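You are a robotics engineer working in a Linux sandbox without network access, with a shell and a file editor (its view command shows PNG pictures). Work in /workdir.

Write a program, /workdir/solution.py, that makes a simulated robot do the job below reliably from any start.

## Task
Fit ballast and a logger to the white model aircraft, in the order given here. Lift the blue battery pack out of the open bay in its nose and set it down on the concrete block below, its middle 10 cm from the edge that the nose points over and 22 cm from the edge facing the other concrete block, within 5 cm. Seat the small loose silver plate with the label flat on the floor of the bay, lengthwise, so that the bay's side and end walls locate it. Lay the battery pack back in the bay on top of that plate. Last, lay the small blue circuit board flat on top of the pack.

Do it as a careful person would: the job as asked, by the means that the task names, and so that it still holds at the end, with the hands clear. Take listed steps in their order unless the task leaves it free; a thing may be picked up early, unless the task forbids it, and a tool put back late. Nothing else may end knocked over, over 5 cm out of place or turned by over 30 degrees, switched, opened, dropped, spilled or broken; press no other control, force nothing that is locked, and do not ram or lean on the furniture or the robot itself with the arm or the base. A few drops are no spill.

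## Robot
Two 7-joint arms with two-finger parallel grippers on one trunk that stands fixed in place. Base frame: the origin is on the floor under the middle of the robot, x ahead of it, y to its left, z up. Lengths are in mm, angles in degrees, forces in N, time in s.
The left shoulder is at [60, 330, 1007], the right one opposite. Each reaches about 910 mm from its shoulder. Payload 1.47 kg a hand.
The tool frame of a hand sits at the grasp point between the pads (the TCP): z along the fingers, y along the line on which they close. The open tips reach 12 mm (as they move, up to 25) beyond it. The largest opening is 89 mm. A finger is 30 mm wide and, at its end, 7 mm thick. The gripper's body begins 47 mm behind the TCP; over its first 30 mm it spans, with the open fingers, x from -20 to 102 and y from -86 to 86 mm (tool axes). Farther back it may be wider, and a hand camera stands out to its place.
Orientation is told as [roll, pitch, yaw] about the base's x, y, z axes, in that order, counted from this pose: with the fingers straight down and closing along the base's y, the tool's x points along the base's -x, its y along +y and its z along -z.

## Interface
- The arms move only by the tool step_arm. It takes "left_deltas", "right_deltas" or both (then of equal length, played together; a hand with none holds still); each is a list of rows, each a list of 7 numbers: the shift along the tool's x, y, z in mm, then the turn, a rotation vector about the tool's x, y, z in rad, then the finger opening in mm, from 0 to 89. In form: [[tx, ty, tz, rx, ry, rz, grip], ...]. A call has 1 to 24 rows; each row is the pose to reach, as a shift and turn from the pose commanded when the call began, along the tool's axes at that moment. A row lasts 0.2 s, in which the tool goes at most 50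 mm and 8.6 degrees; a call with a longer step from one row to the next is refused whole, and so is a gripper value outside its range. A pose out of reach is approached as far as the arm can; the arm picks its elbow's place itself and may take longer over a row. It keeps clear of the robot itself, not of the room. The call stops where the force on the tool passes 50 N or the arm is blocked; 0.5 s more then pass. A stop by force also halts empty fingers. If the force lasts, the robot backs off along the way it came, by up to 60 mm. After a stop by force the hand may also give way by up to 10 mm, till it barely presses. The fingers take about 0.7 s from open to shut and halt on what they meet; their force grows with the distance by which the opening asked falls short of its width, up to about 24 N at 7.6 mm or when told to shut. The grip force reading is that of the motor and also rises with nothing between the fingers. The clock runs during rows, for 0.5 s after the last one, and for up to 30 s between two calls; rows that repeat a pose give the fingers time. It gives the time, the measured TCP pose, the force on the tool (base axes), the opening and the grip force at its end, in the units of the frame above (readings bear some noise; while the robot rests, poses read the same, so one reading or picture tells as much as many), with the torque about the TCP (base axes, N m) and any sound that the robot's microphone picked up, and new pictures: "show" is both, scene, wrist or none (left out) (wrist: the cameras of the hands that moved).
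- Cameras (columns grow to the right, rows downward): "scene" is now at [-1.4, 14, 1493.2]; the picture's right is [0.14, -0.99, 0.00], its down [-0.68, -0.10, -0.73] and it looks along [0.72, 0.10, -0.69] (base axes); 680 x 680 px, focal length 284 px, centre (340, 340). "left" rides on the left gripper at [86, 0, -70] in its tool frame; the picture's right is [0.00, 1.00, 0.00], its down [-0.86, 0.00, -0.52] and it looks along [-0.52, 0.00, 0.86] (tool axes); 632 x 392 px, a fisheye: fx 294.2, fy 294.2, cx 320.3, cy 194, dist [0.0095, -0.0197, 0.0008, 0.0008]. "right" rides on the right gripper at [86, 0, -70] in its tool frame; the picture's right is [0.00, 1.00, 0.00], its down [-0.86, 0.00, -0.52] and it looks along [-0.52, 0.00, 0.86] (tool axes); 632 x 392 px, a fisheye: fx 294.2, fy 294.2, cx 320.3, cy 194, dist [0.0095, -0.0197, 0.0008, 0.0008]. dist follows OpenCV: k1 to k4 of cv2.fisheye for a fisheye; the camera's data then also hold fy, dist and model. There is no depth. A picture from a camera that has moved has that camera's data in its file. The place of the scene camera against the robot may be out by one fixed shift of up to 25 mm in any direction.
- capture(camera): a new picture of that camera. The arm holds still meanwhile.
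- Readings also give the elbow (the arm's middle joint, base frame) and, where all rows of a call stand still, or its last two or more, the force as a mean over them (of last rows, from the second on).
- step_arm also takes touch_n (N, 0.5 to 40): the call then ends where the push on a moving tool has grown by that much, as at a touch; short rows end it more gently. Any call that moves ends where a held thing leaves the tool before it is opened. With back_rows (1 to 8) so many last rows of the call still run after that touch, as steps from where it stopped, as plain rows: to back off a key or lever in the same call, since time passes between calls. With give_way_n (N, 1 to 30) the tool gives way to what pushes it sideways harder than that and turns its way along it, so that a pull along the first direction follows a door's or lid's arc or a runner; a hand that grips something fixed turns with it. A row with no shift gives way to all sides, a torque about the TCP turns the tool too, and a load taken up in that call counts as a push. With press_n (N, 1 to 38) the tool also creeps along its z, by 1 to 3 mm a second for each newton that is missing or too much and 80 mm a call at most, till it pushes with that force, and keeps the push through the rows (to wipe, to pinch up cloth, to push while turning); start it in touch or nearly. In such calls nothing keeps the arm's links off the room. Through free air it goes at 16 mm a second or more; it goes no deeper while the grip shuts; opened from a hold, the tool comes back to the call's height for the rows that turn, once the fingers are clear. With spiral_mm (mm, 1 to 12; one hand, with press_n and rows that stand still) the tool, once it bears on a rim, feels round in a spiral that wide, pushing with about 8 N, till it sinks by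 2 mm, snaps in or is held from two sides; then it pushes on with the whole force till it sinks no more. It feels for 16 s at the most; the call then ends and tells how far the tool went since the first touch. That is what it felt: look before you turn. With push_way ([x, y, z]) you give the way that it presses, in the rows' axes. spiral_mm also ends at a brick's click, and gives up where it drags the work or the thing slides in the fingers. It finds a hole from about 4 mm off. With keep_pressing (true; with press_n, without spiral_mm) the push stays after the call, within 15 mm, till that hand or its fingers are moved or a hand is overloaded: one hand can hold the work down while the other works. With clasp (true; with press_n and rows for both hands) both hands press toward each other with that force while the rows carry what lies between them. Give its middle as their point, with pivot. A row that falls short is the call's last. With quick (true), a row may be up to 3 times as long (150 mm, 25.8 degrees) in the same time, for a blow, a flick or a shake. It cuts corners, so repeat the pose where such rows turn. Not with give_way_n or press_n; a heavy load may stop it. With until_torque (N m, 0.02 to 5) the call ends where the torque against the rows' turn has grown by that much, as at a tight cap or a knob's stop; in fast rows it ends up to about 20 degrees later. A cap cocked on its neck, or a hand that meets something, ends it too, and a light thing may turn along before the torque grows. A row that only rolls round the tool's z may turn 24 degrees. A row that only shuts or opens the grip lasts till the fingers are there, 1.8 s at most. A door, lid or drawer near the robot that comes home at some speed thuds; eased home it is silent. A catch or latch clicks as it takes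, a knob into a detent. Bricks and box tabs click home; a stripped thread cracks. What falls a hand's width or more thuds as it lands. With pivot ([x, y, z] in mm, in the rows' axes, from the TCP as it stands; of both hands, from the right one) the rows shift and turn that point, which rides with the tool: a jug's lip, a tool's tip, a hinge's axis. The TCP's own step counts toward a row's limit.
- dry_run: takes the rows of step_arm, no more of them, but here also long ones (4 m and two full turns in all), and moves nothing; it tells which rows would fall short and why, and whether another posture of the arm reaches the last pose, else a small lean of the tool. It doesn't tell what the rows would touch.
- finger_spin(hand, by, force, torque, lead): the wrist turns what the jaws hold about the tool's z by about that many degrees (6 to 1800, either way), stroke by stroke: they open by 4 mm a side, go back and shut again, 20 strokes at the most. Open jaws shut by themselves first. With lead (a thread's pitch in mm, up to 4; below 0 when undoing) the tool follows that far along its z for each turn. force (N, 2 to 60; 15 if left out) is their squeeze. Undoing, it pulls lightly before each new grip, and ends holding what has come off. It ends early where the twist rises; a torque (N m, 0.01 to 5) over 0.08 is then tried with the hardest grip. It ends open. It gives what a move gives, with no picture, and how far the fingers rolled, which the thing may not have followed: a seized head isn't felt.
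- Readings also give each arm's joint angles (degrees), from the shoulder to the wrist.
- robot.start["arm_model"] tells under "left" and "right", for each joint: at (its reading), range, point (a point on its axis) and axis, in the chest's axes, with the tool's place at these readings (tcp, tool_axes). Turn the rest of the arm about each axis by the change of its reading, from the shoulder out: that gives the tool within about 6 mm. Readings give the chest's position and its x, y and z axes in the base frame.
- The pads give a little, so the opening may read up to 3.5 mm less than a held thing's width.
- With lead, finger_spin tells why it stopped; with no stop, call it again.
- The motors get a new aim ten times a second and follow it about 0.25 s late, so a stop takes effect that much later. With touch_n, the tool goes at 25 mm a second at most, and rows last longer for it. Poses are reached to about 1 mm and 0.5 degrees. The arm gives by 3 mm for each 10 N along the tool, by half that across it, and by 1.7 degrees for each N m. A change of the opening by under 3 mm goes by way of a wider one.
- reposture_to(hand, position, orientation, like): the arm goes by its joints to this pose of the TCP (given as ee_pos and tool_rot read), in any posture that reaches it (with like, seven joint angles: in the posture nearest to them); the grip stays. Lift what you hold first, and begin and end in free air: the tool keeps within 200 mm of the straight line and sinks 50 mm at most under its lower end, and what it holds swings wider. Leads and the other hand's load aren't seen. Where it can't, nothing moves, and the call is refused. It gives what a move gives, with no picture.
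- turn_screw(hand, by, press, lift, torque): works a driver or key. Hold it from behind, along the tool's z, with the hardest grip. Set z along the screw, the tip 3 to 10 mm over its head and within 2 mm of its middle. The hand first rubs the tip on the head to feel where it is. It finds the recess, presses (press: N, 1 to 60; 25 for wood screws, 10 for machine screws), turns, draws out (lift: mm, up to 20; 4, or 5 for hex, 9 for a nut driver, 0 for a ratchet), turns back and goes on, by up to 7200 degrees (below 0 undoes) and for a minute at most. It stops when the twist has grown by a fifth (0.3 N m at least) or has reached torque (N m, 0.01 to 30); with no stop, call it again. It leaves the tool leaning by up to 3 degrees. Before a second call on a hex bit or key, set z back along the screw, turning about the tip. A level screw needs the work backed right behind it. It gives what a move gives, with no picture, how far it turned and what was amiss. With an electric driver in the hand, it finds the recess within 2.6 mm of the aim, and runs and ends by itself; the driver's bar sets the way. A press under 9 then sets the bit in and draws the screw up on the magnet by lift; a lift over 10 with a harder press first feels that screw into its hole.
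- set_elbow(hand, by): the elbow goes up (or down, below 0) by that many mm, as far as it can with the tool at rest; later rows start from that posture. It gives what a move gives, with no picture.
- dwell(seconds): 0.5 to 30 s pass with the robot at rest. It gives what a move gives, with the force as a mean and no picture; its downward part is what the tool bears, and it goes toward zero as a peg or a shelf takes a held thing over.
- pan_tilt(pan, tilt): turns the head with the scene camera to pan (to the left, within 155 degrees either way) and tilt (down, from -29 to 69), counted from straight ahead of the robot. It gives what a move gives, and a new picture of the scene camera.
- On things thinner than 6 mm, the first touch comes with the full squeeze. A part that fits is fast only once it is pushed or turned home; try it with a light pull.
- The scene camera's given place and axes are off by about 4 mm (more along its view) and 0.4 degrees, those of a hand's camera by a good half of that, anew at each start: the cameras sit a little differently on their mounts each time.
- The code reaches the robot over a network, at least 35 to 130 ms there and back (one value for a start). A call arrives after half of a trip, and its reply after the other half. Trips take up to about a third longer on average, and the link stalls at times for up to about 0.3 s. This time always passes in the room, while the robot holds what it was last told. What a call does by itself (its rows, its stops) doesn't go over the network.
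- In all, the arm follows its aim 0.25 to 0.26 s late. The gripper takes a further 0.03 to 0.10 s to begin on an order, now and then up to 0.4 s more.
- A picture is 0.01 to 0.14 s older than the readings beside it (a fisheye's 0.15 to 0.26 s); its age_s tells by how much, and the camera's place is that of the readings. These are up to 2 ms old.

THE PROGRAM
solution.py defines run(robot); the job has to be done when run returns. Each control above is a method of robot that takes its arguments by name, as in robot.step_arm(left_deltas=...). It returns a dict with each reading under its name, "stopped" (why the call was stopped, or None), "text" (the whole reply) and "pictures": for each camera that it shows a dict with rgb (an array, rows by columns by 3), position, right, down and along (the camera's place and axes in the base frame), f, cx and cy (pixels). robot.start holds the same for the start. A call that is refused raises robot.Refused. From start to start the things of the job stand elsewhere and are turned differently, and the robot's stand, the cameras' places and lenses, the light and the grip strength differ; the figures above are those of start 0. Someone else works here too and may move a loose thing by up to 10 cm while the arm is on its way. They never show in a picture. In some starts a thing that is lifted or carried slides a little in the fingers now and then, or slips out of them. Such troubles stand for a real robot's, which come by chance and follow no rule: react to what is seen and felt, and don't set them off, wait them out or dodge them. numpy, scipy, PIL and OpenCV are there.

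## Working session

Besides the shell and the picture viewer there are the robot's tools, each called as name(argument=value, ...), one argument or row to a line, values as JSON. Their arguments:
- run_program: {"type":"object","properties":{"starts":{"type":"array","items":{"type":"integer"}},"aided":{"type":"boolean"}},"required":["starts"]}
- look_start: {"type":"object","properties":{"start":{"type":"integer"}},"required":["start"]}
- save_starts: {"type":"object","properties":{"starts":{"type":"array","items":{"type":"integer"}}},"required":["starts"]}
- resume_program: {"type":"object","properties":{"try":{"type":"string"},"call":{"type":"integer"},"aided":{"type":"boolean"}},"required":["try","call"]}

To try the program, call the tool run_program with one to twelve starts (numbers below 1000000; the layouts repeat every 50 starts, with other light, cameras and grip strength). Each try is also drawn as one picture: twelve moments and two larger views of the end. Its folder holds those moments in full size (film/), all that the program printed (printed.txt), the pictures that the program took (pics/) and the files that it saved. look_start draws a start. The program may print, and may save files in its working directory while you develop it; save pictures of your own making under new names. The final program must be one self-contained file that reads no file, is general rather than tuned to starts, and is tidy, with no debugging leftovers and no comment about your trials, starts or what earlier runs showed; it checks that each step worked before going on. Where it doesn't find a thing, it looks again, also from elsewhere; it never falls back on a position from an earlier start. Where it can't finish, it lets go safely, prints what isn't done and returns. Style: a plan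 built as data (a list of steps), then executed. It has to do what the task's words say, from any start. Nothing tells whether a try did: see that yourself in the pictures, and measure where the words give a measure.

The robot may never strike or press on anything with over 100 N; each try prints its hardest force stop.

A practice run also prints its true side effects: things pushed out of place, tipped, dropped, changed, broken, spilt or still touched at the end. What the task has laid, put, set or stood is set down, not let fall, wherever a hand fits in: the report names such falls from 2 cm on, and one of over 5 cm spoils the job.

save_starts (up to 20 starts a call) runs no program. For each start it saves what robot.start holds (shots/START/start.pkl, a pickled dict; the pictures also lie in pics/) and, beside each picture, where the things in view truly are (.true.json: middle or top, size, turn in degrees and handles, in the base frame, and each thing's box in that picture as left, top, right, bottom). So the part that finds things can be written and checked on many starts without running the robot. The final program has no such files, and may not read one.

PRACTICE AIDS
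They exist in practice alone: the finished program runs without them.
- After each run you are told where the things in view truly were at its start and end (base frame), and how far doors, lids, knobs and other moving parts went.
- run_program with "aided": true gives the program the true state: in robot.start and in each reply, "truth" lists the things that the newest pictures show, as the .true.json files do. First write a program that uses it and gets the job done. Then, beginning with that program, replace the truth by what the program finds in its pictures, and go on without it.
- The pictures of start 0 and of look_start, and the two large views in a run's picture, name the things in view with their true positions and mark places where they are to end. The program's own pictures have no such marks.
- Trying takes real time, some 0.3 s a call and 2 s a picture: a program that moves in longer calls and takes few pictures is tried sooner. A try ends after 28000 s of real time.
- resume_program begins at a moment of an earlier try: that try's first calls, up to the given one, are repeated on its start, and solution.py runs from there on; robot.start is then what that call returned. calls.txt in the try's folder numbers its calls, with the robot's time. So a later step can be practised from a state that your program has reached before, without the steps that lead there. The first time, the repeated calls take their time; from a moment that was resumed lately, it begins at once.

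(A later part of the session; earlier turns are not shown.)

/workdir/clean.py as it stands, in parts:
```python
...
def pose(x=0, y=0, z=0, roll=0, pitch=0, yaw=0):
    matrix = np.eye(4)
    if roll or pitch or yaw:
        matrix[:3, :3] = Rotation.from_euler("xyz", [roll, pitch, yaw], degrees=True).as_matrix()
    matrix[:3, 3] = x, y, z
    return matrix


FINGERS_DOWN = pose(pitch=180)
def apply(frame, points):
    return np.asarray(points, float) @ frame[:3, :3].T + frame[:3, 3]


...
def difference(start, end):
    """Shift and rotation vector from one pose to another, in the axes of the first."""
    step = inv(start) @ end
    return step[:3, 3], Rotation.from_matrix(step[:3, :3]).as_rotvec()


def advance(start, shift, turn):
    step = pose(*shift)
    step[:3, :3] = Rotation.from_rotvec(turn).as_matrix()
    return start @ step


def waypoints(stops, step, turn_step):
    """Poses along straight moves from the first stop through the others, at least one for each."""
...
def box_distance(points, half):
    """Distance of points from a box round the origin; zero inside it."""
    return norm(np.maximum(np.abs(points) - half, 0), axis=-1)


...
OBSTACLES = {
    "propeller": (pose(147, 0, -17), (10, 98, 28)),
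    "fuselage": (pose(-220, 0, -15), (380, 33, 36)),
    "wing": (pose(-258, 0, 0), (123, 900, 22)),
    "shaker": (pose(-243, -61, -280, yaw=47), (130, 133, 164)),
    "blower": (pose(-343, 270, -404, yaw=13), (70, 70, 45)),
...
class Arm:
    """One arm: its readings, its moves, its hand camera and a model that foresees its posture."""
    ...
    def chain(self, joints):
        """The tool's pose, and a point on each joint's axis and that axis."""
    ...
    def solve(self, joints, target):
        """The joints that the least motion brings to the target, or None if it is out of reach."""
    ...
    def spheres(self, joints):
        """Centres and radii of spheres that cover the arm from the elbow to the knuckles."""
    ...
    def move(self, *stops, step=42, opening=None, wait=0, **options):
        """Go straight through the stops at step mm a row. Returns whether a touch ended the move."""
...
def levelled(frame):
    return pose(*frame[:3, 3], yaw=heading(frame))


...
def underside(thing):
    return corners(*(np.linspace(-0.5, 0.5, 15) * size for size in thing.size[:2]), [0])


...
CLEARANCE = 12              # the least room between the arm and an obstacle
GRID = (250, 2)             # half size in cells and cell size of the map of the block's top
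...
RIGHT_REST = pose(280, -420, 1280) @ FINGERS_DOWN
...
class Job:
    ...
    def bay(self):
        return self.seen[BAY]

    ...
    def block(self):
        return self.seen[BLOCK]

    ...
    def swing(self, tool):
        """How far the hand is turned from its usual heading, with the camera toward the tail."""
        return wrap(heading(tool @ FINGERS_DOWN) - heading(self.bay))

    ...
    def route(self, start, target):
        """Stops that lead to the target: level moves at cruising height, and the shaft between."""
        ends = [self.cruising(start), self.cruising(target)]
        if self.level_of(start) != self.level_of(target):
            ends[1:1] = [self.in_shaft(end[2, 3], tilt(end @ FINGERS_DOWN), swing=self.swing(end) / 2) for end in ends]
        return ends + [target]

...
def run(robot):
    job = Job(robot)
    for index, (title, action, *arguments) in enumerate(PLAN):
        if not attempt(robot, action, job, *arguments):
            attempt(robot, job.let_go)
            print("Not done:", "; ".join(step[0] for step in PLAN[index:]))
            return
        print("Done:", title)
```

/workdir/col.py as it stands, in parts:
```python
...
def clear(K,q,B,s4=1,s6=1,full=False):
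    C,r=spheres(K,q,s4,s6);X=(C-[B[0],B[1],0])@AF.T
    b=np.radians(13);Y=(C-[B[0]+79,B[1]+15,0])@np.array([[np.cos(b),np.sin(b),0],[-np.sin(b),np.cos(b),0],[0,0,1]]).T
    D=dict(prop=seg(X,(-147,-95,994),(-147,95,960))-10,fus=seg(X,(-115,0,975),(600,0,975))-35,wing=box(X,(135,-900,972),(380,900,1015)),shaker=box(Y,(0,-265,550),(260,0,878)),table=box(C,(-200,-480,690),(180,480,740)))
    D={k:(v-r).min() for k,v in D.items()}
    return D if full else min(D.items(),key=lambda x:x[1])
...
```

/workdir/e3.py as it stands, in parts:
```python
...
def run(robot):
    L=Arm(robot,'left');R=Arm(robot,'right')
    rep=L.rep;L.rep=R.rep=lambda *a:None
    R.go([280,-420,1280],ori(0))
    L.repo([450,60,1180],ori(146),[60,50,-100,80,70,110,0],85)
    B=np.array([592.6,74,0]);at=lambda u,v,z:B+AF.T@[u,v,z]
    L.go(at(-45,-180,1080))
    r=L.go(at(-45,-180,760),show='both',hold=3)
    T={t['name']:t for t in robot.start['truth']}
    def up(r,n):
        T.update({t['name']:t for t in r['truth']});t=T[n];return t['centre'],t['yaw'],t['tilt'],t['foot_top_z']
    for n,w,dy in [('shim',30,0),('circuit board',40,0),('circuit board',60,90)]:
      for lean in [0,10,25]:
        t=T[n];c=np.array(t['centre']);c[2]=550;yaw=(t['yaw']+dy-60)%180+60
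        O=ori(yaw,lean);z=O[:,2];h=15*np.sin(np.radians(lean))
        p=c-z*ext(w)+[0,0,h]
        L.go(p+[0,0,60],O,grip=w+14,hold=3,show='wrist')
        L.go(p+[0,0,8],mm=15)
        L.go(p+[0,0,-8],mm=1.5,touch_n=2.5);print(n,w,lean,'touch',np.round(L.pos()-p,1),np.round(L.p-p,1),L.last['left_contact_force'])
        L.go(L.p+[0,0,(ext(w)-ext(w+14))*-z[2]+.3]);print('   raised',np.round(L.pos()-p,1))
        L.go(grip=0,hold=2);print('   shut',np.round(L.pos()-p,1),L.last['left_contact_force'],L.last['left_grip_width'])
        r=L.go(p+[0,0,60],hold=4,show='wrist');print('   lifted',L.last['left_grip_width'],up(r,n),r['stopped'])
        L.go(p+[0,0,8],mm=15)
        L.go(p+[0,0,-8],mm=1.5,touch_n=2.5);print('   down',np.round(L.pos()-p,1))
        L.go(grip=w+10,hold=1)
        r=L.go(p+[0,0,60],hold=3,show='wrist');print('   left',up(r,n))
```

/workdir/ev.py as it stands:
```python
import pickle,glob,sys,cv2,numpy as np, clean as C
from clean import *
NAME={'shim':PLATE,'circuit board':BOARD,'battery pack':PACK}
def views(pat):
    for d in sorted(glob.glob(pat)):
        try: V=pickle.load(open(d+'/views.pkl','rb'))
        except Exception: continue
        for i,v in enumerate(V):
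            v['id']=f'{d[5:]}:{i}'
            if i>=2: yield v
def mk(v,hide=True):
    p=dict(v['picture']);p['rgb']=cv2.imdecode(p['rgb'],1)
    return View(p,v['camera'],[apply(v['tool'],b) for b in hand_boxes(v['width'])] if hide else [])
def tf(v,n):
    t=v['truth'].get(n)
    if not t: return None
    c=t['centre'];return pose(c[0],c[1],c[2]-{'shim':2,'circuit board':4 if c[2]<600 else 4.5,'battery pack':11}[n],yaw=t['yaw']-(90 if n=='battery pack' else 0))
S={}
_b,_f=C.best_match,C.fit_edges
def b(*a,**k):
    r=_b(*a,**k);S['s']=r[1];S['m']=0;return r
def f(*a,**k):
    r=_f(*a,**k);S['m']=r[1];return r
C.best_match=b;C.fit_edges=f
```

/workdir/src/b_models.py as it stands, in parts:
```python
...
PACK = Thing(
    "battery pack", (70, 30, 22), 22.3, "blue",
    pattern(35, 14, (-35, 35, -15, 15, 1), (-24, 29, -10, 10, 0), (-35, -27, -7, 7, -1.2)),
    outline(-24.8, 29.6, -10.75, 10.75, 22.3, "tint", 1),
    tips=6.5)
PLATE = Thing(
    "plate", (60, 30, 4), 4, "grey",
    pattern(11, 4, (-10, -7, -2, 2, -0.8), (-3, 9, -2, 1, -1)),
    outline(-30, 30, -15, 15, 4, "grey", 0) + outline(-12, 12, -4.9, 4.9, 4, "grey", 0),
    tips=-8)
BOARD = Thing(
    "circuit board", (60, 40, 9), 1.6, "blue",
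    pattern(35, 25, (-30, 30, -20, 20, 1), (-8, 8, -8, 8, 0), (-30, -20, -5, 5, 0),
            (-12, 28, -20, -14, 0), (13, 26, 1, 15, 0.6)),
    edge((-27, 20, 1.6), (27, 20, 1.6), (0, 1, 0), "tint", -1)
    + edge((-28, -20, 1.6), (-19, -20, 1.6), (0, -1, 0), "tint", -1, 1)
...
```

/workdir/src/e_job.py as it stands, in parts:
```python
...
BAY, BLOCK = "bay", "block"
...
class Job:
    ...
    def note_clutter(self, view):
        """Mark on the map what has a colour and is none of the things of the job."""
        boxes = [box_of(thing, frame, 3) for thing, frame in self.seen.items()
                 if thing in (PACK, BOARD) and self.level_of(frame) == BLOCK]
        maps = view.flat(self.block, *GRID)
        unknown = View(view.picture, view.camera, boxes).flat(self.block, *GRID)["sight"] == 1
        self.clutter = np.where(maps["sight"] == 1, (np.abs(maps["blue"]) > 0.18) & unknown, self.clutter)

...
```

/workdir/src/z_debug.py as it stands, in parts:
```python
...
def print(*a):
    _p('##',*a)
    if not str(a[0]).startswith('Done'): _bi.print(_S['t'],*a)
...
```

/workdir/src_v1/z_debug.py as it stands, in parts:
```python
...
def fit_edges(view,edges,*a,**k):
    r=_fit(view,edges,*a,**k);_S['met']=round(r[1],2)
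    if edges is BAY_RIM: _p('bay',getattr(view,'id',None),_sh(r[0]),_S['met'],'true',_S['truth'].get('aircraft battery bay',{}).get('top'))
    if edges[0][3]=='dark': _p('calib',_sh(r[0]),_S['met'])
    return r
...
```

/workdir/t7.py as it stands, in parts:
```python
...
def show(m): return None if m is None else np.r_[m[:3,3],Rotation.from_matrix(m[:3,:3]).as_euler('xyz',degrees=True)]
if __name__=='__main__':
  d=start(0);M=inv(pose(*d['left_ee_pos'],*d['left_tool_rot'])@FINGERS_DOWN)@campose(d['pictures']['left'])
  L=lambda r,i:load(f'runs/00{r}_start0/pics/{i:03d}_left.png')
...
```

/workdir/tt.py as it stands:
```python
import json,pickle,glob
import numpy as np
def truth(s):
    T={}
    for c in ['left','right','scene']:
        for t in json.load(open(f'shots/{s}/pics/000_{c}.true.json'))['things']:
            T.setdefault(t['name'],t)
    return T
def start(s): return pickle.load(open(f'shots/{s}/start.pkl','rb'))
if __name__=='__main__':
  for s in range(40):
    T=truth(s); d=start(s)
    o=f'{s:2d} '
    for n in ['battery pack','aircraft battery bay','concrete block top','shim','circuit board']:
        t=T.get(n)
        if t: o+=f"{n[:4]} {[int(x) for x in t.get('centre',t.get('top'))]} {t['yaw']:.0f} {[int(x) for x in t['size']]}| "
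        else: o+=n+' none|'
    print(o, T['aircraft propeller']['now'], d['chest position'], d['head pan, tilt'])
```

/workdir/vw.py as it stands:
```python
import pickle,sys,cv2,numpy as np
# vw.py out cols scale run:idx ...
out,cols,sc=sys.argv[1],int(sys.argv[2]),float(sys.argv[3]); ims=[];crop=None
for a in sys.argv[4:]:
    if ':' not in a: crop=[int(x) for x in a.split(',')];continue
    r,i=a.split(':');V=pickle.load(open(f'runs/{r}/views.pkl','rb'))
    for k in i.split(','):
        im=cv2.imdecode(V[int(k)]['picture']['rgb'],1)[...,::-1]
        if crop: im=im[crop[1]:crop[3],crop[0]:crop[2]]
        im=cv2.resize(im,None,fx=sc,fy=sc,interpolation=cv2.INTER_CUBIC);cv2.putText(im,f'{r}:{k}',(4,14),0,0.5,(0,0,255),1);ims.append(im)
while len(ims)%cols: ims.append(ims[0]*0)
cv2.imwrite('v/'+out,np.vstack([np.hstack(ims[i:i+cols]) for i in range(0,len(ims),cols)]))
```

```bash
cd /workdir; python3 tt.py | cut -c1-260 | sed -E 's/\[(30, 70, 22|35, 77|200, 120|60, 30, 4|60, 40, 9)\]//g' | cut -c1-150
```

```text
 0 batt [593, 74, 1005] -124 | airc [593, 74, 994] -124 | conc [537, -14, 550] -135 | shim [490, -46, 552] 46 | circ [513, -104, 554] -141 |  -0.0 [0.
 1 batt [663, 145, 1005] -124 | airc [663, 145, 994] -124 | conc [608, 57, 550] -135 | shim [537, 32, 552] -97 | circ [576, -44, 554] 2 |  -0.0 [0.2, 
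 2 batt [593, 145, 1005] -124 | airc [593, 145, 994] -124 | conc [537, 57, 550] -135 | shim [482, 23, 552] 167 | circ [528, -39, 554] 139 |  -0.0 [-0.
 3 batt [593, 74, 1005] -124 | airc [593, 74, 994] -124 | conc [537, -14, 550] -135 | shim [464, -40, 552] -160 | circ [510, -119, 554] 81 |  -0.0 [0.
 4 batt [628, 109, 1005] -124 | airc [628, 109, 994] -124 | conc [573, 21, 550] -135 | shim [506, -9, 552] 159 | circ [566, -77, 554] 70 |  -0.0 [-0.0
 5 batt [628, 109, 1005] -124 | airc [628, 109, 994] -124 | conc [573, 21, 550] -135 | shim [460, -4, 552] -10 | circ [571, -78, 554] -146 |  -0.0 [0.
 6 batt [557, 109, 1005] -124 | airc [557, 109, 994] -124 | conc [502, 21, 550] -135 | shim [416, 26, 552] -172 | circ [475, -105, 554] -96 |  -0.0 [0
 7 batt [593, 74, 1005] -124 | airc [593, 74, 994] -124 | conc [537, -14, 550] -135 | shim [427, -45, 552] -39 | circ [547, -72, 554] 47 |  -0.0 [0.1,
 8 batt [628, 109, 1005] -124 | airc [628, 109, 994] -124 | conc [573, 21, 550] -135 | shim [524, -6, 552] 161 | circ [576, -70, 554] 45 |  -0.0 [-0.0
 9 batt [628, 109, 1005] -124 | airc [628, 109, 994] -124 | conc [573, 21, 550] -135 | shim [473, -28, 552] -58 | circ [520, 25, 554] 40 |  -0.0 [0.2,
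10 batt [663, 74, 1005] -124 | airc [663, 74, 994] -124 | conc [608, -14, 550] -135 | shim [556, -102, 552] -41 | circ [642, -78, 554] 39 |  -0.0 [0.2
11 batt [593, 74, 1005] -124 | airc [593, 74, 994] -124 | conc [537, -14, 550] -135 | shim [471, -93, 552] -48 | circ [488, -21, 554] 43 |  -0.0 [-0.0
12 batt [699, 109, 1005] -124 | airc [699, 109, 994] -124 | conc [643, 21, 550] -135 | shim [577, -15, 552] -28 | circ [653, -42, 554] 93 |  -0.0 [-0.
13 batt [663, 145, 1005] -124 | airc [663, 145, 994] -124 | conc [608, 57, 550] -135 | shim [511, 57, 552] 96 | circ [631, 4, 554] 106 |  -0.0 [-0.0, 
14 batt [663, 74, 1005] -124 | airc [663, 74, 994] -124 | conc [608, -14, 550] -135 | shim [504, -63, 552] -8 | circ [576, -131, 554] 18 |  -0.0 [0.0,
15 batt [628, 39, 1005] -124 | airc [628, 39, 994] -124 | conc [573, -49, 550] -135 | shim [590, 63, 552] 51 | circ [594, -100, 554] -143 |  -0.0 [0.0
16 batt [557, 109, 1005] -124 | airc [557, 109, 994] -124 | conc [502, 21, 550] -135 | shim [416, -38, 552] 127 | circ [479, -67, 554] -137 |  -0.0 [0
17 batt [628, 109, 1005] -124 | airc [628, 109, 994] -124 | conc [573, 21, 550] -135 | shim [457, -13, 552] 175 | circ [515, 55, 554] -43 |  -0.0 [0.0
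18 batt [663, 145, 1005] -124 | airc [663, 145, 994] -124 | conc [608, 57, 550] -135 | shim [503, 27, 552] -152 | circ [594, -17, 554] 55 |  -0.0 [0.1
19 batt [593, 145, 1005] -124 | airc [593, 145, 994] -124 | conc [537, 57, 550] -135 | shim [445, 27, 552] 167 | circ [548, -18, 554] 11 |  -0.0 [-0.2
20 batt [663, 74, 1005] -124 | airc [663, 74, 994] -124 | conc [608, -14, 550] -135 | shim [520, -8, 552] 25 | circ [568, -46, 554] 100 |  -0.0 [0.1, 
21 batt [628, 109, 1005] -124 | airc [628, 109, 994] -124 | conc [573, 21, 550] -135 | shim [541, -97, 552] 153 | circ [502, -17, 554] -48 |  -0.0 [-0
22 batt [628, 109, 1005] -124 | airc [628, 109, 994] -124 | conc [573, 21, 550] -135 | shim [508, -41, 552] 137 | circ [532, -8, 554] -55 |  -0.0 [0.0
23 batt [593, 74, 1005] -124 | airc [593, 74, 994] -124 | conc [537, -14, 550] -135 | shim [445, -71, 552] -124 | circ [514, -102, 554] -155 |  -0.0 [
24 batt [557, 109, 1005] -124 | airc [557, 109, 994] -124 | conc [502, 21, 550] -135 | shim [439, -11, 552] -61 | circ [492, -85, 554] 102 |  -0.0 [0.
25 batt [663, 74, 1005] -124 | airc [663, 74, 994] -124 | conc [608, -14, 550] -135 | shim [561, -114, 552] -64 | circ [588, -51, 554] -28 |  -0.0 [0.
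26 batt [593, 74, 1005] -124 | airc [593, 74, 994] -124 | conc [537, -14, 550] -135 | shim [462, -21, 552] -66 | circ [542, -107, 554] 162 |  -0.0 [-0
27 batt [593, 145, 1005] -124 | airc [593, 145, 994] -124 | conc [537, 57, 550] -135 | shim [465, 56, 552] 112 | circ [566, 11, 554] 127 |  -0.0 [0.2,
28 batt [628, 109, 1005] -124 | airc [628, 109, 994] -124 | conc [573, 21, 550] -135 | shim [501, 46, 552] 91 | circ [467, -14, 554] 35 |  -0.0 [0.0, 
29 batt [628, 109, 1005] -124 | airc [628, 109, 994] -124 | conc [573, 21, 550] -135 | shim [474, 21, 552] 29 | circ [556, -58, 554] -114 |  -0.0 [0.2
30 batt [593, 74, 1005] -124 | airc [593, 74, 994] -124 | conc [537, -14, 550] -135 | shim [465, -45, 552] 142 | circ [539, -98, 554] -55 |  -0.0 [-0.
31 batt [628, 109, 1005] -124 | airc [628, 109, 994] -124 | conc [573, 21, 550] -135 | shim [511, 21, 552] -64 | circ [600, -51, 554] -37 |  -0.0 [-0.
32 batt [628, 180, 1005] -124 | airc [628, 180, 994] -124 | conc [573, 92, 550] -135 | shim [534, 4, 552] 170 | circ [518, 101, 554] 133 |  -0.0 [0.2,
33 batt [593, 145, 1005] -124 | airc [593, 145, 994] -124 | conc [537, 57, 550] -135 | shim [492, -40, 552] -130 | circ [450, 47, 554] 167 |  -0.0 [-0
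34 batt [628, 109, 1005] -124 | airc [628, 109, 994] -124 | conc [573, 21, 550] -135 | shim [468, 6, 552] 63 | circ [558, -64, 554] -93 |  -0.0 [-0.0,
35 batt [628, 109, 1005] -124 | airc [628, 109, 994] -124 | conc [573, 21, 550] -135 | shim [474, -13, 552] -171 | circ [600, -51, 554] -37 |  -0.0 [-
36 batt [628, 109, 1005] -124 | airc [628, 109, 994] -124 | conc [573, 21, 550] -135 | shim [494, 30, 552] 26 | circ [550, -99, 554] -41 |  -0.0 [-0.0
37 batt [628, 109, 1005] -124 | airc [628, 109, 994] -124 | conc [573, 21, 550] -135 | shim [490, 32, 552] -23 | circ [556, -71, 554] 63 |  -0.0 [-0.0
38 batt [593, 145, 1005] -124 | airc [593, 145, 994] -124 | conc [537, 57, 550] -135 | shim [423, 34, 552] 0 | circ [519, -16, 554] -38 |  -0.0 [0.1, 
39 batt [663, 145, 1005] -124 | airc [663, 145, 994] -124 | conc [608, 57, 550] -135 | shim [542, 28, 552] 77 | circ [608, -18, 554] 42 |  -0.0 [-0.1,
```

```bash
cd /workdir; grep -E "find " runs/008_start0/log.txt | grep -v "None s" | cut -c1-170; python3 vw.py a.png 2 1 008_start0:4,8,9,13,14,18
```

```text
   7.0 find find_from_afar v 0 battery pack [594.0, 72.2, 995.5, 0.0, 0.0, 145.6] s 0.86 m 1.0 true [593.0, 74.0, 1005.0] -124.0 0 ERR [ 1.  -1.8 -9.5]
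  10.2 find locate15 v 1 battery pack [591.9, 72.8, 1000.5, -1.0, 0.0, 145.6] s 0.91 m 1.0 true [593.0, 74.0, 1005.0] -124.0 0 ERR [-1.1 -1.2 -4.5]
  12.3 find locate15 v 2 battery pack [592.8, 74.3, 1005.2, -1.3, -0.3, 145.8] s 0.91 m 1.0 true [593.0, 74.0, 1005.0] -124.0 0 ERR [-0.2  0.3  0.2]
  12.3 ## Done: find the aircraft's bay
  15.2 find find_from_afar v 3 circuit board [514.7, -104.3, 553.0, 0.0, -0.0, 39.0] s 0.8 m 1.0 true [513.0, -104.0, 554.0] -141.0 0 ERR [ 1.7 -0.3 -1. ]
  15.2 ## Done: find the concrete block
  19.6 find find_from_afar v 4 circuit board [513.5, -104.4, 552.1, 0.0, -0.0, 38.9] s 0.86 m 1.0 true [513.0, -104.0, 554.0] -141.0 0 ERR [ 0.5 -0.4 -1.9]
  19.6 find survey_block230 v 4 plate [490.7, -46.1, 548.9, -0.0, -0.0, 46.5] s 0.96 m 0.88 true [490.0, -46.0, 552.0] 46.0 0 ERR [ 0.7 -0.1 -3.1]
  26.6 find locate15 v 5 battery pack [592.9, 73.8, 1005.6, 0.9, -0.3, 145.5] s 0.88 m 1.0 true [593.0, 74.0, 1005.0] -124.0 0 ERR [-0.1 -0.2  0.6]
  29.1 find hover15 v 6 battery pack [592.8, 73.9, 1005.1, 0.4, 0.5, 145.6] s 0.85 m 1.0 true [593.0, 74.0, 1005.0] -124.0 0 ERR [-0.2 -0.1  0.1]
  43.8 find check_hold v 7 battery pack [583.0, 29.0, 592.1, 0.1, 0.8, 130.8] s 0.85 m 1.0 true [582.0, 30.0, 592.0] -139.0 0 ERR [ 1.  -1.   0.1]
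  52.4 find locate15 v 8 battery pack [584.7, 30.7, 557.5, 0.2, -0.1, 131.3] s 0.77 m 1.0 true [584.0, 28.0, 561.0] -139.0 0 ERR [ 0.7  2.7 -3.5]
  54.9 find locate15 v 9 plate [490.9, -45.9, 548.9, -0.0, -0.0, 46.4] s 0.96 m 0.87 true [490.0, -46.0, 552.0] 46.0 0 ERR [ 0.9  0.1 -3.1]
  57.6 find hover230 v 10 plate [474.7, 20.9, 552.6, 0.1, -0.1, 47.9] s 0.69 m 0.72 true [474.0, 22.0, 552.0] 47.0 0 ERR [ 0.7 -1.1  0.6]
  61.4 find hover15 v 11 plate [473.5, 22.1, 550.3, 0.1, -0.0, 47.5] s 0.93 m 0.98 true [474.0, 22.0, 552.0] 47.0 0 ERR [-0.5  0.1 -1.7]
  72.2 find check_hold v 12 plate [583.8, 31.3, 593.8, 0.0, -0.0, 41.0] s 0.9 m 0.94 true [584.0, 31.0, 595.0] 41.0 0 ERR [-0.2  0.3 -1.2]
  81.0 find locate15 v 13 plate [585.1, 30.4, 573.3, -0.0, -0.0, 41.9] s 0.97 m 0.89 true [585.0, 31.0, 574.0] 42.0 0 ERR [ 0.1 -0.6 -0.7]
  84.0 find hover15 v 14 plate [584.6, 31.2, 572.4, 0.1, -0.1, 42.3] s 0.93 m 0.97 true [585.0, 31.0, 574.0] 42.0 0 ERR [-0.4  0.2 -1.6]
  98.5 find check_hold v 15 plate [599.1, 71.9, 1047.3, 0.0, 10.2, 145.6] s 0.86 m 0.92 true [600.0, 73.0, 1049.0] 146.0 10 ERR [-0.9 -1.1 -1.7]
 112.6 find locate15 v 16 plate [595.0, 72.5, 994.1, 0.0, 0.1, 146.7] s 0.95 m 0.94 true [595.0, 72.0, 996.0] 147.0 0 ERR [ 0.   0.5 -1.9]
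 124.6 find locate15 v 17 battery pack [585.4, 29.7, 556.3, 0.1, -0.0, 131.3] s 0.84 m 1.0 true [584.0, 28.0, 561.0] -139.0 0 ERR [ 1.4  1.7 -4.7]
 128.7 find hover15 v 18 battery pack [584.0, 29.1, 560.6, -0.0, -0.0, 131.2] s 0.87 m 1.0 true [584.0, 28.0, 561.0] -139.0 0 ERR [ 0.   1.1 -0.4]
 144.6 find check_hold v 19 battery pack [592.2, 75.0, 1040.2, 0.5, 0.4, 145.3] s 0.89 m 1.0 true [592.0, 74.0, 1040.0] -125.0 0 ERR [0.2 1.  0.2]
 154.9 find locate15 v 20 battery pack [593.5, 73.2, 1008.8, -0.1, -1.3, 145.5] s 0.89 m 1.0 true [594.0, 73.0, 1009.0] -125.0 0 ERR [-0.5  0.2 -0.2]
 160.0 find locate15 v 21 circuit board [513.5, -104.5, 552.2, 0.0, -0.0, 38.9] s 0.89 m 1.0 true [513.0, -104.0, 554.0] -141.0 0 ERR [ 0.5 -0.5 -1.8]
 162.9 find hover15 v 22 circuit board [512.7, -103.7, 553.1, -0.1, -0.0, 38.9] s 0.73 m 0.98 true [513.0, -104.0, 554.0] -141.0 0 ERR [-0.3  0.3 -0.9]
 186.9 find locate15 v 24 circuit board [591.9, 73.5, 1022.0, 0.0, -0.1, 146.1] s 0.77 m 0.73 true [592.0, 74.0, 1025.0] -34.0 0 ERR [-0.1 -0.5 -3. ]
```

View /workdir/v/a.png

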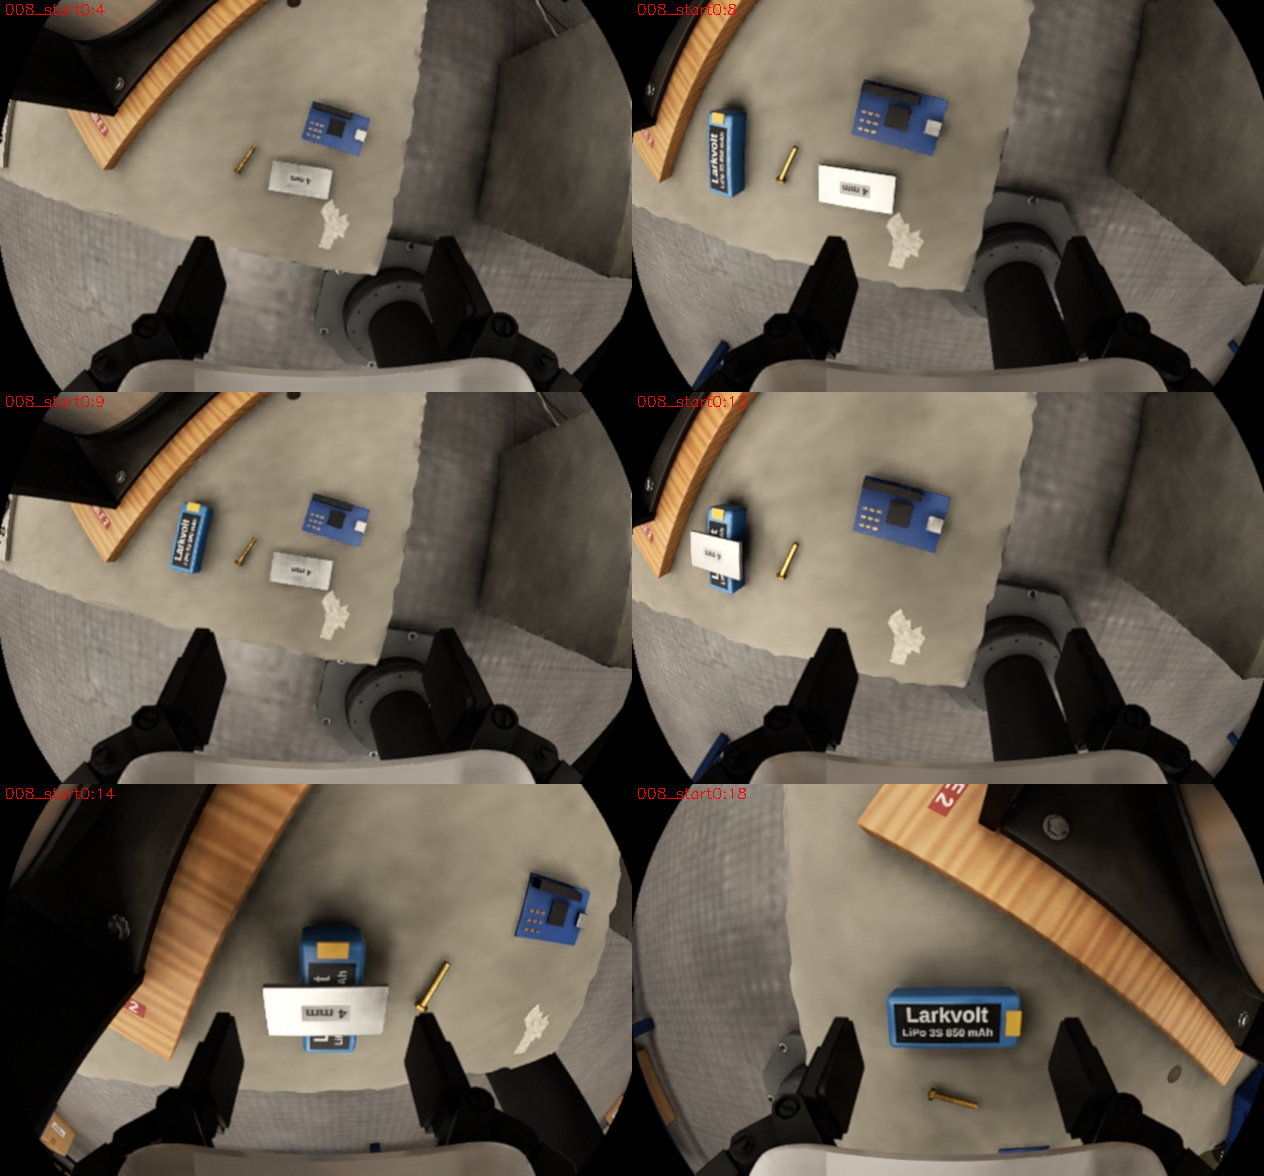

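```bash
cd /workdir; grep " block " runs/008_start0/log.txt | head -1; cat > cl.py <<'E'
from ev import *
import tt
class R: pass
r=R(); r.start=tt.start(0)
j=Job(r)
import re
l=[x for x in open('runs/008_start0/log.txt') if ' block [' in x][0]
b=eval(l[l.index('['):l.index(']')+1]); b[2]=550
j.seen[BLOCK]=pose(*b); j.seen[BAY]=pose(593,74,994,yaw=146)
ims=[]
for v in views('runs/008_start0'):
    for who,name,g,rad,a,k,res in v['finds']:
        if res is None: continue
        th={t.name:t for t in (PACK,PLATE,BOARD)}[name]
        if who=='check_hold': continue
        j.seen[th]=res
        if res[2,3]<600 and who!='find_from_afar':
            res[2,3]=g[2,3]
            j.note_clutter(mk(v)); im=cv2.resize((j.clutter[100:270,130:270]*255).astype(np.uint8),None,fx=2,fy=2,interpolation=0); cv2.putText(im,v['id'][-2:],(3,330),0,.5,200); ims.append(im)
ims=ims[:8]
cv2.imwrite('v/a.png',np.vstack([np.hstack(ims[:4]),np.hstack(ims[4:])]))
E
python3 cl.py
```

```text
  15.2 block [356.8, -51.0, 548.5, 0.0, 0.0, 133.8] 0.99 [584.8, 28.9, 548.5, 0.0, 0.0, 133.8]
```

View /workdir/v/a.png

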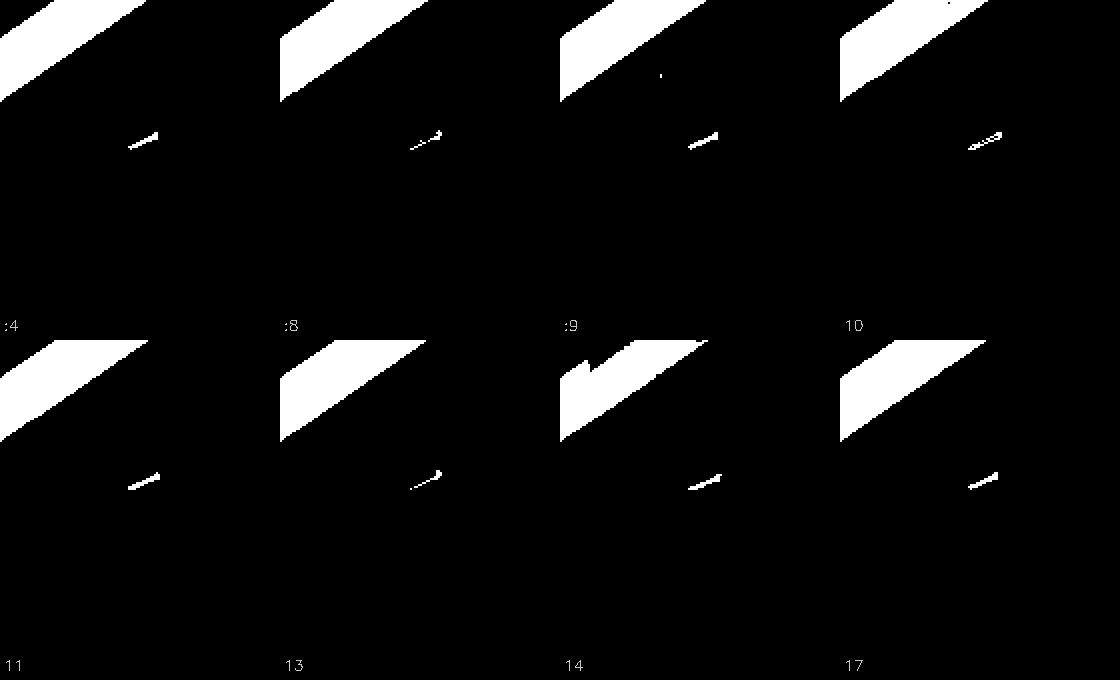

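```bash
cd /workdir; cat > mock.py <<'E'
"""Offline kinematic mock: planner coverage without vision or physics."""
import sys,time,collections,numpy as np, clean as C, tt
from clean import *
WHY=collections.Counter(); LOG=[]
class World: pass
W=World()
def freesolve(a,j,t):
    for _ in range(60):
        tool,points,axes=a.chain(j)
        s,tu=difference(tool,t); miss=np.r_[tool[:3,:3]@s/300,tool[:3,:3]@tu]
        if norm(miss)<0.0005: return j
        J=np.vstack([np.cross(axes,tool[:3,3]-points).T/300,axes.T])
        c=J.T@np.linalg.solve(J@J.T+1e-4*np.eye(6),miss); j=j+np.degrees(c)*min(1,.1/abs(c).max())
    LOG.append('  !! out of reach'); return j
class Rob:
    class Refused(Exception): pass
    def __init__(s,st):
        s.start=tt.start(st); s.a=Arm(s,'left'); s.T=s.a.tool; s.j=s.a.joints; s.w=89; s.held=None; s.calls=0
    def rd(s):
        r=dict(s.start); r['left_ee_pos']=s.T[:3,3].tolist(); r['left_tool_rot']=Rotation.from_matrix((s.T@FINGERS_DOWN)[:3,:3]).as_euler('xyz',degrees=True).tolist()
        r['left_joint angles']=s.j.tolist(); r['left_grip_width']=s.w; r['stopped']=None; return r
    def step_arm(s,left_deltas=None,right_deltas=None,**k):
        s.calls+=1
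        if right_deltas:
            r=s.rd(); r['right_ee_pos']=RIGHT_REST[:3,3].tolist(); return r
        T0=s.T
        for row in left_deltas:
            s.T=advance(T0,row[:3],row[3:6]); s.j=freesolve(s.a,s.j,s.T)
            W.j4=min(W.j4,s.j[3])
            if BAY in W.job.seen: W.cl=min(W.cl,_cl(W.job,s.j))
        if s.held: W.at[s.held[0]]=s.T@s.held[1]
        g=left_deltas[-1][6]
        if g==0 and not s.held:
            s.w=0
            for th,f in W.at.items():
                L=inv(s.T)@f
                if th is W.target and norm(L[:2,3])<20 and abs(L[2,3])<40 and W.open: s.held=(th,L); s.w=th.size[1] if abs(L[1,1])>.7 else th.size[0]
        elif g>0:
            if s.held:
                th=s.held[0]; f=levelled(W.at[th]); z=f[2,3]
                f[2,3]=min((550,572,994,998,1020) if th is not PLATE else (550,572,994),key=lambda h:abs(h-z)); W.at[th]=f
            s.held=None; s.w=g
        W.open=g>0
        return s.rd()
    def reposture_to(s,hand,position,orientation,like):
        s.T=pose(*position,*orientation)@FINGERS_DOWN; s.j=freesolve(s.a,np.array(like,float),s.T); return s.rd()
class V: channels={'sight':np.zeros(1)}
C.Arm.look=lambda s,*a,**k:V()
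C.Arm.calibrate=lambda s:None
def feel(s,t,a,b,*x,**k):
    s.move(t); return 0 if b else None
C.Arm.feel=feel
def fnd(view,th,guess,radius,*a,**k):
    f=W.at[th]
    return f.copy() if norm((f-guess)[:2,3])<=radius and abs((f-guess)[2,3])<15 else None
C.find=fnd
C.find_from_afar=lambda v,th:W.at[th].copy()
C.find_block=lambda v,l:W.block.copy()
def nc(s,v):
    y,x=np.mgrid[-GRID[0]:GRID[0]+1,-GRID[0]:GRID[0]+1]*GRID[1]
    P=np.stack([x,y,0*x],-1)
    ply=(y+198+(x+240)*.68<0)&(y+262+(x+240)*.68>0)&(x<-10)&(x>-330)
    s.clutter=ply|(box_distance(apply(inv(W.bolt),P),(16,3,1))==0)
C.Job.note_clutter=nc
_cl=C.Job.clearance
_cv=C.Job.can_visit
def cv(s,*t,**k):
    r=_cv(s,*t,**k)
    if not r and VERB>1:
        why='swing'
        stops=[x for leg in zip((s.arm.aim,*t),t) for x in s.route(*leg)]; j=s.arm.joints
        for T in waypoints([s.arm.aim,*stops],50,15):
            j=freesolve(s.arm,j,T); c,rad=s.arm.spheres(j)
            d={n:(box_distance(apply(inv(s.bay@f),c),h)-rad) for n,(f,h) in OBSTACLES.items()}
            n=min(d,key=lambda n:d[n].min())
            if d[n].min()<CLEARANCE+5 or s.arm.solve(j,T) is None: why=f'{n} {d[n].min():.0f} link {d[n].argmin()/5} at {np.round(T[:3,3])} sw {s.swing(T):.0f} {np.round(j)}'; break
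        LOG.append(f'     no {len(t)} {why}')
    return r
C.Job.can_visit=cv
_cg=C.Job.choose_grip
def cg(s,th,*a,**k):
    W.target=th;t=time.process_time()
    try: g=_cg(s,th,*a,**k)
    finally: W.cpu=max(W.cpu,time.process_time()-t)
    q=g[0]; LOG.append(f"{th.name[:2]}({q.turn},{q.lean},{q.shift},{q.gap})>"+''.join(n[:6] for n,v in vars(C).items() if v is g[1])); return g
C.Job.choose_grip=cg
C.print=lambda *a: None if a[0].startswith('Done') else LOG.append('['+' '.join(map(str,a))[:50]+']')
_in=C.Job.__init__
def ini(s,r): _in(s,r); W.job=s
C.Job.__init__=ini
def free(th,f):
    L=inv(W.block)@f; P=apply(L,underside(th))
    if (P[:,:2]>-5).any() or (P[:,1]+190+(P[:,0]+240)*.68<0).any(): return False
    if box_distance(apply(inv(W.bolt),P),(16,3,9)).min()<6: return False
    return all(box_distance(apply(inv(g)@W.block,P),np.divide(o.size,2)).min()>6 for o,g in W.at.items() if o is not th)
_hv=C.Job.hover
def hv(s,th,*a,**k):
    if W.shove is th and W.at[th][2,3]<560:
        W.shove=None
        for _ in range(100):
            an=W.rng.uniform(0,6.28);d=W.rng.uniform(50,100); f=pose(d*np.cos(an),d*np.sin(an))@W.at[th]
            if free(th,f): W.at[th]=f; LOG.append(f'shove{np.round((inv(W.block)@f)[:2,3])}'); break
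    return _hv(s,th,*a,**k)
C.Job.hover=hv
def go(st,seed=0):
    T=tt.truth(st); LOG.clear(); W.rng=np.random.default_rng(st+1000*seed)
    b=T['aircraft battery bay']['top']; W.block=pose(b[0]-13,b[1]-46,550,yaw=134)@pose(100,220)
    W.bolt=pose(-97,-159,yaw=-25)
    W.at={PACK:pose(*b,yaw=146)}
    for n,th in(('shim',PLATE),('circuit board',BOARD)): W.at[th]=pose(*T[n]['centre'][:2],550,yaw=T[n]['yaw'])
    W.j4=W.cl=999;W.cpu=0;W.target=None;W.open=True;W.shove=(PLATE,PACK,BOARD)[seed%3] if seed else None
    r=Rob(st); C.run(r)
    print('FAIL' if any('Not done' in l for l in LOG) else 'ok  ',st,seed,[int(x) for x in b[:2]],f'j4 {W.j4:.0f} cl {W.cl:.0f} cpu {W.cpu:.1f}',('\n' if VERB>1 else ' ').join(LOG if VERB>1 else list(dict.fromkeys(LOG))),flush=True)
VERB=1
if __name__=='__main__':
    VERB=int(sys.argv[1])
    for seed in eval(sys.argv[3]) if len(sys.argv)>3 else [0]:
        for st in eval(sys.argv[2]): go(st,seed)
E
python3 mock.py 2 "[0]" | cut -c1-170 | head -60; python3 mock.py 2 "[12]" | cut -c1-170 | head -70
```

```text
ok   0 0 [593, 74] j4 65 cl 17 cpu 0.3      no 2 shaker 9 link 6.0 at [580.  28. 615.] sw 0 [ 79.  99. -77.  83.  97.  76. -41.]
ba(0,0,0,3)>PARKIN
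     no 1 shaker 9 link 6.0 at [580.  28. 615.] sw 0 [ 79.  99. -77.  83.  97.  76. -41.]
     no 1 shaker 9 link 6.0 at [580.  28. 615.] sw 0 [ 79.  98. -77.  83.  97.  76. -41.]
     no 1 propeller 13 link 3.8 at [518. -11. 678.] sw -8 [100.  91. -77. 108. 105.  69. -53.]
pl(90,0,0,7)>ACROSS
     no 1 propeller 13 link 3.8 at [518. -11. 678.] sw -8 [100.  91. -77. 108. 105.  69. -53.]
pl(90,0,0,7)>BAY_FL
     no 1 propeller 6 link 4.8 at [486. -31. 709.] sw -4 [110.  90. -78. 116. 109.  66. -49.]
     no 1 shaker 12 link 6.0 at [559.  15. 636.] sw 63 [ 86.  93. -73.  92.  94.  69.  21.]
     no 1 propeller 6 link 4.8 at [471. -40. 724.] sw -14 [115.  89. -79. 121. 113.  66. -59.]
     no 1 propeller 2 link 4.8 at [486. -30. 709.] sw -4 [111.  90. -78. 117. 111.  65. -50.]
     no 1 swing
     no 1 shaker -2 link 6.0 at [579.  27. 615.] sw 75 [ 81.  96. -73.  85.  91.  69.  36.]
     no 1 propeller 7 link 4.8 at [487. -32. 709.] sw -4 [110.  90. -78. 116. 109.  66. -49.]
     no 1 propeller 4 link 4.8 at [485. -29. 709.] sw -4 [110.  90. -78. 117. 109.  66. -49.]
     no 1 shaker 7 link 6.0 at [564.  19. 636.] sw 63 [ 85.  93. -73.  92.  94.  69.  21.]
     no 1 shaker -4 link 6.0 at [575.  23. 615.] sw 75 [ 78.  94. -72.  84.  92.  72.  34.]
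     no 1 propeller 3 link 4.8 at [471. -40. 724.] sw -14 [115.  89. -79. 121. 114.  66. -60.]
     no 1 propeller -0 link 4.8 at [486. -30. 709.] sw -4 [111.  90. -77. 118. 112.  64. -50.]
     no 1 swing
     no 1 shaker 7 link 6.0 at [578.  26. 615.] sw 75 [ 84.  98. -74.  86.  90.  66.  39.]
     no 1 propeller 7 link 4.8 at [470. -41. 724.] sw -14 [115.  89. -79. 121. 113.  66. -59.]
     no 1 propeller 5 link 4.8 at [471. -40. 724.] sw -14 [115.  90. -79. 121. 113.  66. -59.]
     no 1 propeller 4 link 4.8 at [487. -31. 709.] sw -4 [111.  90. -78. 117. 111.  65. -49.]
     no 1 propeller 1 link 4.8 at [485. -29. 709.] sw -4 [111.  90. -78. 118. 111.  65. -50.]
     no 1 swing
     no 1 swing
     no 1 shaker 15 link 6.0 at [563.  18. 636.] sw 63 [ 88.  94. -74.  93.  94.  66.  23.]
     no 1 shaker 4 link 6.0 at [574.  22. 615.] sw 75 [ 82.  96. -73.  86.  91.  69.  37.]
     no 1 propeller 8 link 4.8 at [489. -33. 709.] sw -4 [110.  90. -78. 116. 109.  66. -48.]
     no 1 propeller 3 link 4.8 at [484. -28. 709.] sw -4 [111.  90. -78. 117. 109.  66. -49.]
     no 1 propeller 1 link 4.8 at [471. -40. 724.] sw -14 [115.  89. -79. 122. 115.  66. -61.]
     no 1 propeller -2 link 4.8 at [485. -29. 709.] sw -4 [112.  90. -77. 119. 114.  63. -51.]
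     no 1 shaker 2 link 6.0 at [568.  23. 636.] sw 63 [ 84.  93. -73.  91.  94.  69.  21.]
     no 1 shaker 2 link 6.0 at [569.  19. 615.] sw 75 [ 79.  94. -72.  85.  92.  72.  35.]
     no 1 swing
ba(90,15,0,7)>ON_PLA
ci(270,0,0,7)>ON_PAC
ok   12 0 [699, 109] j4 43 cl 14 cpu 4.0   !! out of reach
     no 1 fuselage 83 link 7.6 at [ 699.  109. 1059.] sw 0 [ 20.  53.  -8.  23.   7. 103. -16.]
     no 1 fuselage 85 link 7.8 at [ 693.  113. 1062.] sw 65 [ 36.  62. -90.  29.  76. 110.  35.]
     no 1 fuselage 86 link 7.0 at [ 690.  115. 1063.] sw -52 [ 40.  59. -83.  38.  71. 107. -84.]
     no 1 fuselage 85 link 7.2 at [ 697.  110. 1059.] sw 0 [ 32.  62. -84.  23.  75. 109. -27.]
  !! out of reach
     no 1 fuselage 83 link 7.6 at [ 705.  105. 1059.] sw 0 [ 20.  53.  -7.  23.   7. 102. -16.]
  !! out of reach
     no 1 fuselage 82 link 7.6 at [ 693.  113. 1059.] sw 0 [ 23.  53. -21.  24.  18. 104. -19.]
  !! out of reach
     no 1 fuselage 84 link 7.8 at [ 695.  110. 1060.] sw 77 [ 28.  57. -42.  19.  32. 104.  56.]
     no 1 fuselage 82 link 7.8 at [ 693.  113. 1062.] sw 125 [ 40.  64. -96.  32.  76. 109.  94.]
  !! out of reach
     no 1 fuselage 84 link 7.0 at [ 694.  114. 1062.] sw -65 [ 16.  55.  -4.  18.  11. 103. -81.]
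ba(0,10,0,3)>PARKIN
     no 1 propeller 12 link 4.8 at [622.  25. 678.] sw 0 [ 82.  89. -73.  94. 104.  62. -52.]
     no 2 shaker 11 link 6.0 at [668.  50. 615.] sw 76 [ 57.  97. -75.  58.  88.  74.  40.]
pl(0,0,0,7)>ACROSS
     no 1 shaker 11 link 6.0 at [668.  50. 615.] sw 76 [ 57.  97. -75.  58.  88.  74.  40.]
     no 1 propeller 18 link 3.0 at [686.  63. 615.] sw -132 [  52.   98.  -75.   52.   87.   74. -166.]
     no 1 propeller 13 link 3.2 at [668.  52. 633.] sw -77 [  59.   94.  -74.   64.   91.   73. -118.]
     no 1 shaker 9 link 6.0 at [686.  63. 615.] sw -0 [ 51.  98. -75.  51.  86.  73. -35.]
pl(270,5,0,7)>BAY_FL
     no 1 propeller 8 link 4.8 at [592.   4. 709.] sw 0 [ 88.  83. -73. 101. 101.  59. -51.]
     no 2 shaker 14 link 6.0 at [686.  63. 615.] sw 90 [ 51.  96. -72.  52.  83.  72.  55.]
     no 2 shaker 14 link 6.0 at [686.  63. 615.] sw 90 [ 51.  96. -72.  52.  83.  72.  55.]
     no 1 propeller 5 link 4.8 at [579.  -4. 722.] sw -14 [ 92.  81. -74. 105. 106.  60. -67.]
     no 1 propeller 6 link 4.8 at [592.   5. 709.] sw 0 [ 89.  83. -73. 102. 103.  58. -52.]
     no 1 propeller 9 link 4.8 at [594.   3. 709.] sw 0 [ 88.  83. -73. 100. 101.  59. -51.]
     no 1 propeller 7 link 4.8 at [591.   5. 709.] sw 0 [ 88.  83. -73. 101. 101.  59. -51.]
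     no 2 shaker 17 link 6.0 at [685.  62. 615.] sw 90 [ 54.  97. -73.  54.  82.  70.  58.]
     no 2 shaker 17 link 6.0 at [685.  62. 615.] sw 90 [ 54.  97. -73.  54.  82.  70.  58.]
     no 1 propeller 15 link 3.0 at [686.  63. 615.] sw 180 [ 51.  96. -71.  52.  83.  72. 145.]
     no 1 propeller 2 link 4.8 at [579.  -4. 722.] sw -14 [ 91.  81. -74. 106. 107.  60. -68.]
     no 1 propeller 4 link 4.8 at [591.   5. 709.] sw 0 [ 89.  83. -72. 103. 105.  57. -53.]
     no 2 shaker 14 link 6.0 at [672.  57. 633.] sw 77 [ 61.  93. -72.  65.  85.  68.  39.]
     no 2 shaker 14 link 6.0 at [672.  57. 633.] sw 77 [ 61.  93. -72.  65.  85.  68.  39.]
     no 2 shaker 16 link 6.0 at [682.  57. 615.] sw 90 [ 52.  96. -72.  52.  83.  72.  56.]
     no 2 shaker 16 link 6.0 at [682.  57. 615.] sw 90 [ 52.  96. -72.  52.  83.  72.  56.]
     no 1 propeller 6 link 4.8 at [578.  -5. 722.] sw -14 [ 92.  81. -74. 105. 106.  60. -67.]
     no 1 propeller 4 link 4.8 at [579.  -3. 722.] sw -14 [ 91.  81. -74. 105. 106.  60. -67.]
     no 1 propeller 6 link 4.8 at [593.   4. 709.] sw 0 [ 88.  83. -73. 101. 103.  58. -52.]
     no 1 propeller 5 link 4.8 at [590.   6. 709.] sw 0 [ 89.  83. -73. 102. 103.  58. -52.]
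  !! out of reach
     no 2 fuselage 81 link 7.8 at [ 697.  106. 1059.] sw 90 [ 27.  57. -27.  18.  14. 104.  72.]
  !! out of reach
     no 2 fuselage 83 link 7.2 at [ 666.   80. 1059.] sw -79 [ 17.  56.  11.  18.   1. 107. -90.]
     no 1 propeller 10 link 4.8 at [595.   2. 709.] sw 0 [ 88.  83. -73. 100. 101.  59. -51.]
     no 1 propeller 6 link 4.8 at [589.   6. 709.] sw 0 [ 89.  83. -73. 101. 101.  59. -52.]
     no 1 propeller 17 link 3.2 at [668.  50. 634.] sw 153 [ 57.  96. -75.  55.  78.  74. 123.]
     no 1 propeller -1 link 4.8 at [579.  -4. 722.] sw -13 [ 91.  81. -73. 106. 108.  60. -69.]
     no 1 propeller 3 link 4.8 at [591.   5. 709.] sw 0 [ 90.  83. -72. 104. 106.  57. -55.]
     no 2 shaker 15 link 6.0 at [689.  67. 615.] sw 90 [ 53.  97. -74.  53.  82.  70.  57.]
     no 2 shaker 15 link 6.0 at [689.  67. 615.] sw 90 [ 53.  97. -74.  53.  82.  70.  57.]
     no 2 fuselage 86 link 7.8 at [ 661.   73. 1059.] sw 79 [ 46.  61. -87.  35.  65. 109.  51.]
  !! out of reach
     no 2 fuselage 83 link 7.4 at [ 668.   83. 1059.] sw -79 [ 24.  52. -17.  24.  19. 105. -95.]
     no 1 propeller 16 link 3.0 at [680.  67. 615.] sw 180 [ 53.  95. -71.  56.  83.  71. 144.]
     no 1 propeller 16 link 3.2 at [681.  53. 625.] sw 165 [ 55.  95. -72.  56.  82.  70. 132.]
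     no 1 propeller 3 link 4.8 at [578.  -5. 722.] sw -14 [ 92.  81. -74. 106. 107.  60. -68.]
     no 1 propeller 1 link 4.8 at [580.  -3. 722.] sw -14 [ 91.  81. -74. 106. 107.  60. -68.]
     no 1 propeller 5 link 4.8 at [593.   4. 709.] sw 0 [ 89.  83. -72. 102. 104.  57. -53.]
     no 1 propeller 4 link 4.8 at [590.   6. 709.] sw 0 [ 90.  83. -72. 103. 105.  57. -54.]
     no 1 shaker 11 link 6.0 at [675.  62. 633.] sw 77 [ 60.  93. -72.  65.  85.  68.  38.]
  !! out of reach
     no 2 fuselage 85 link 7.8 at [ 659.   69. 1059.] sw 79 [ 28.  55. -23.  20.  19. 107.  65.]
  !! out of reach
     no 2 fuselage 83 link 7.4 at [ 670.   87. 1059.] sw -79 [ 25.  55. -21.  19.  18. 107. -94.]
  !! out of reach
     no 2 fuselage 81 link 7.8 at [ 696.  105. 1059.] sw 90 [ 29.  57. -22.  18.   4. 102.  74.]
```

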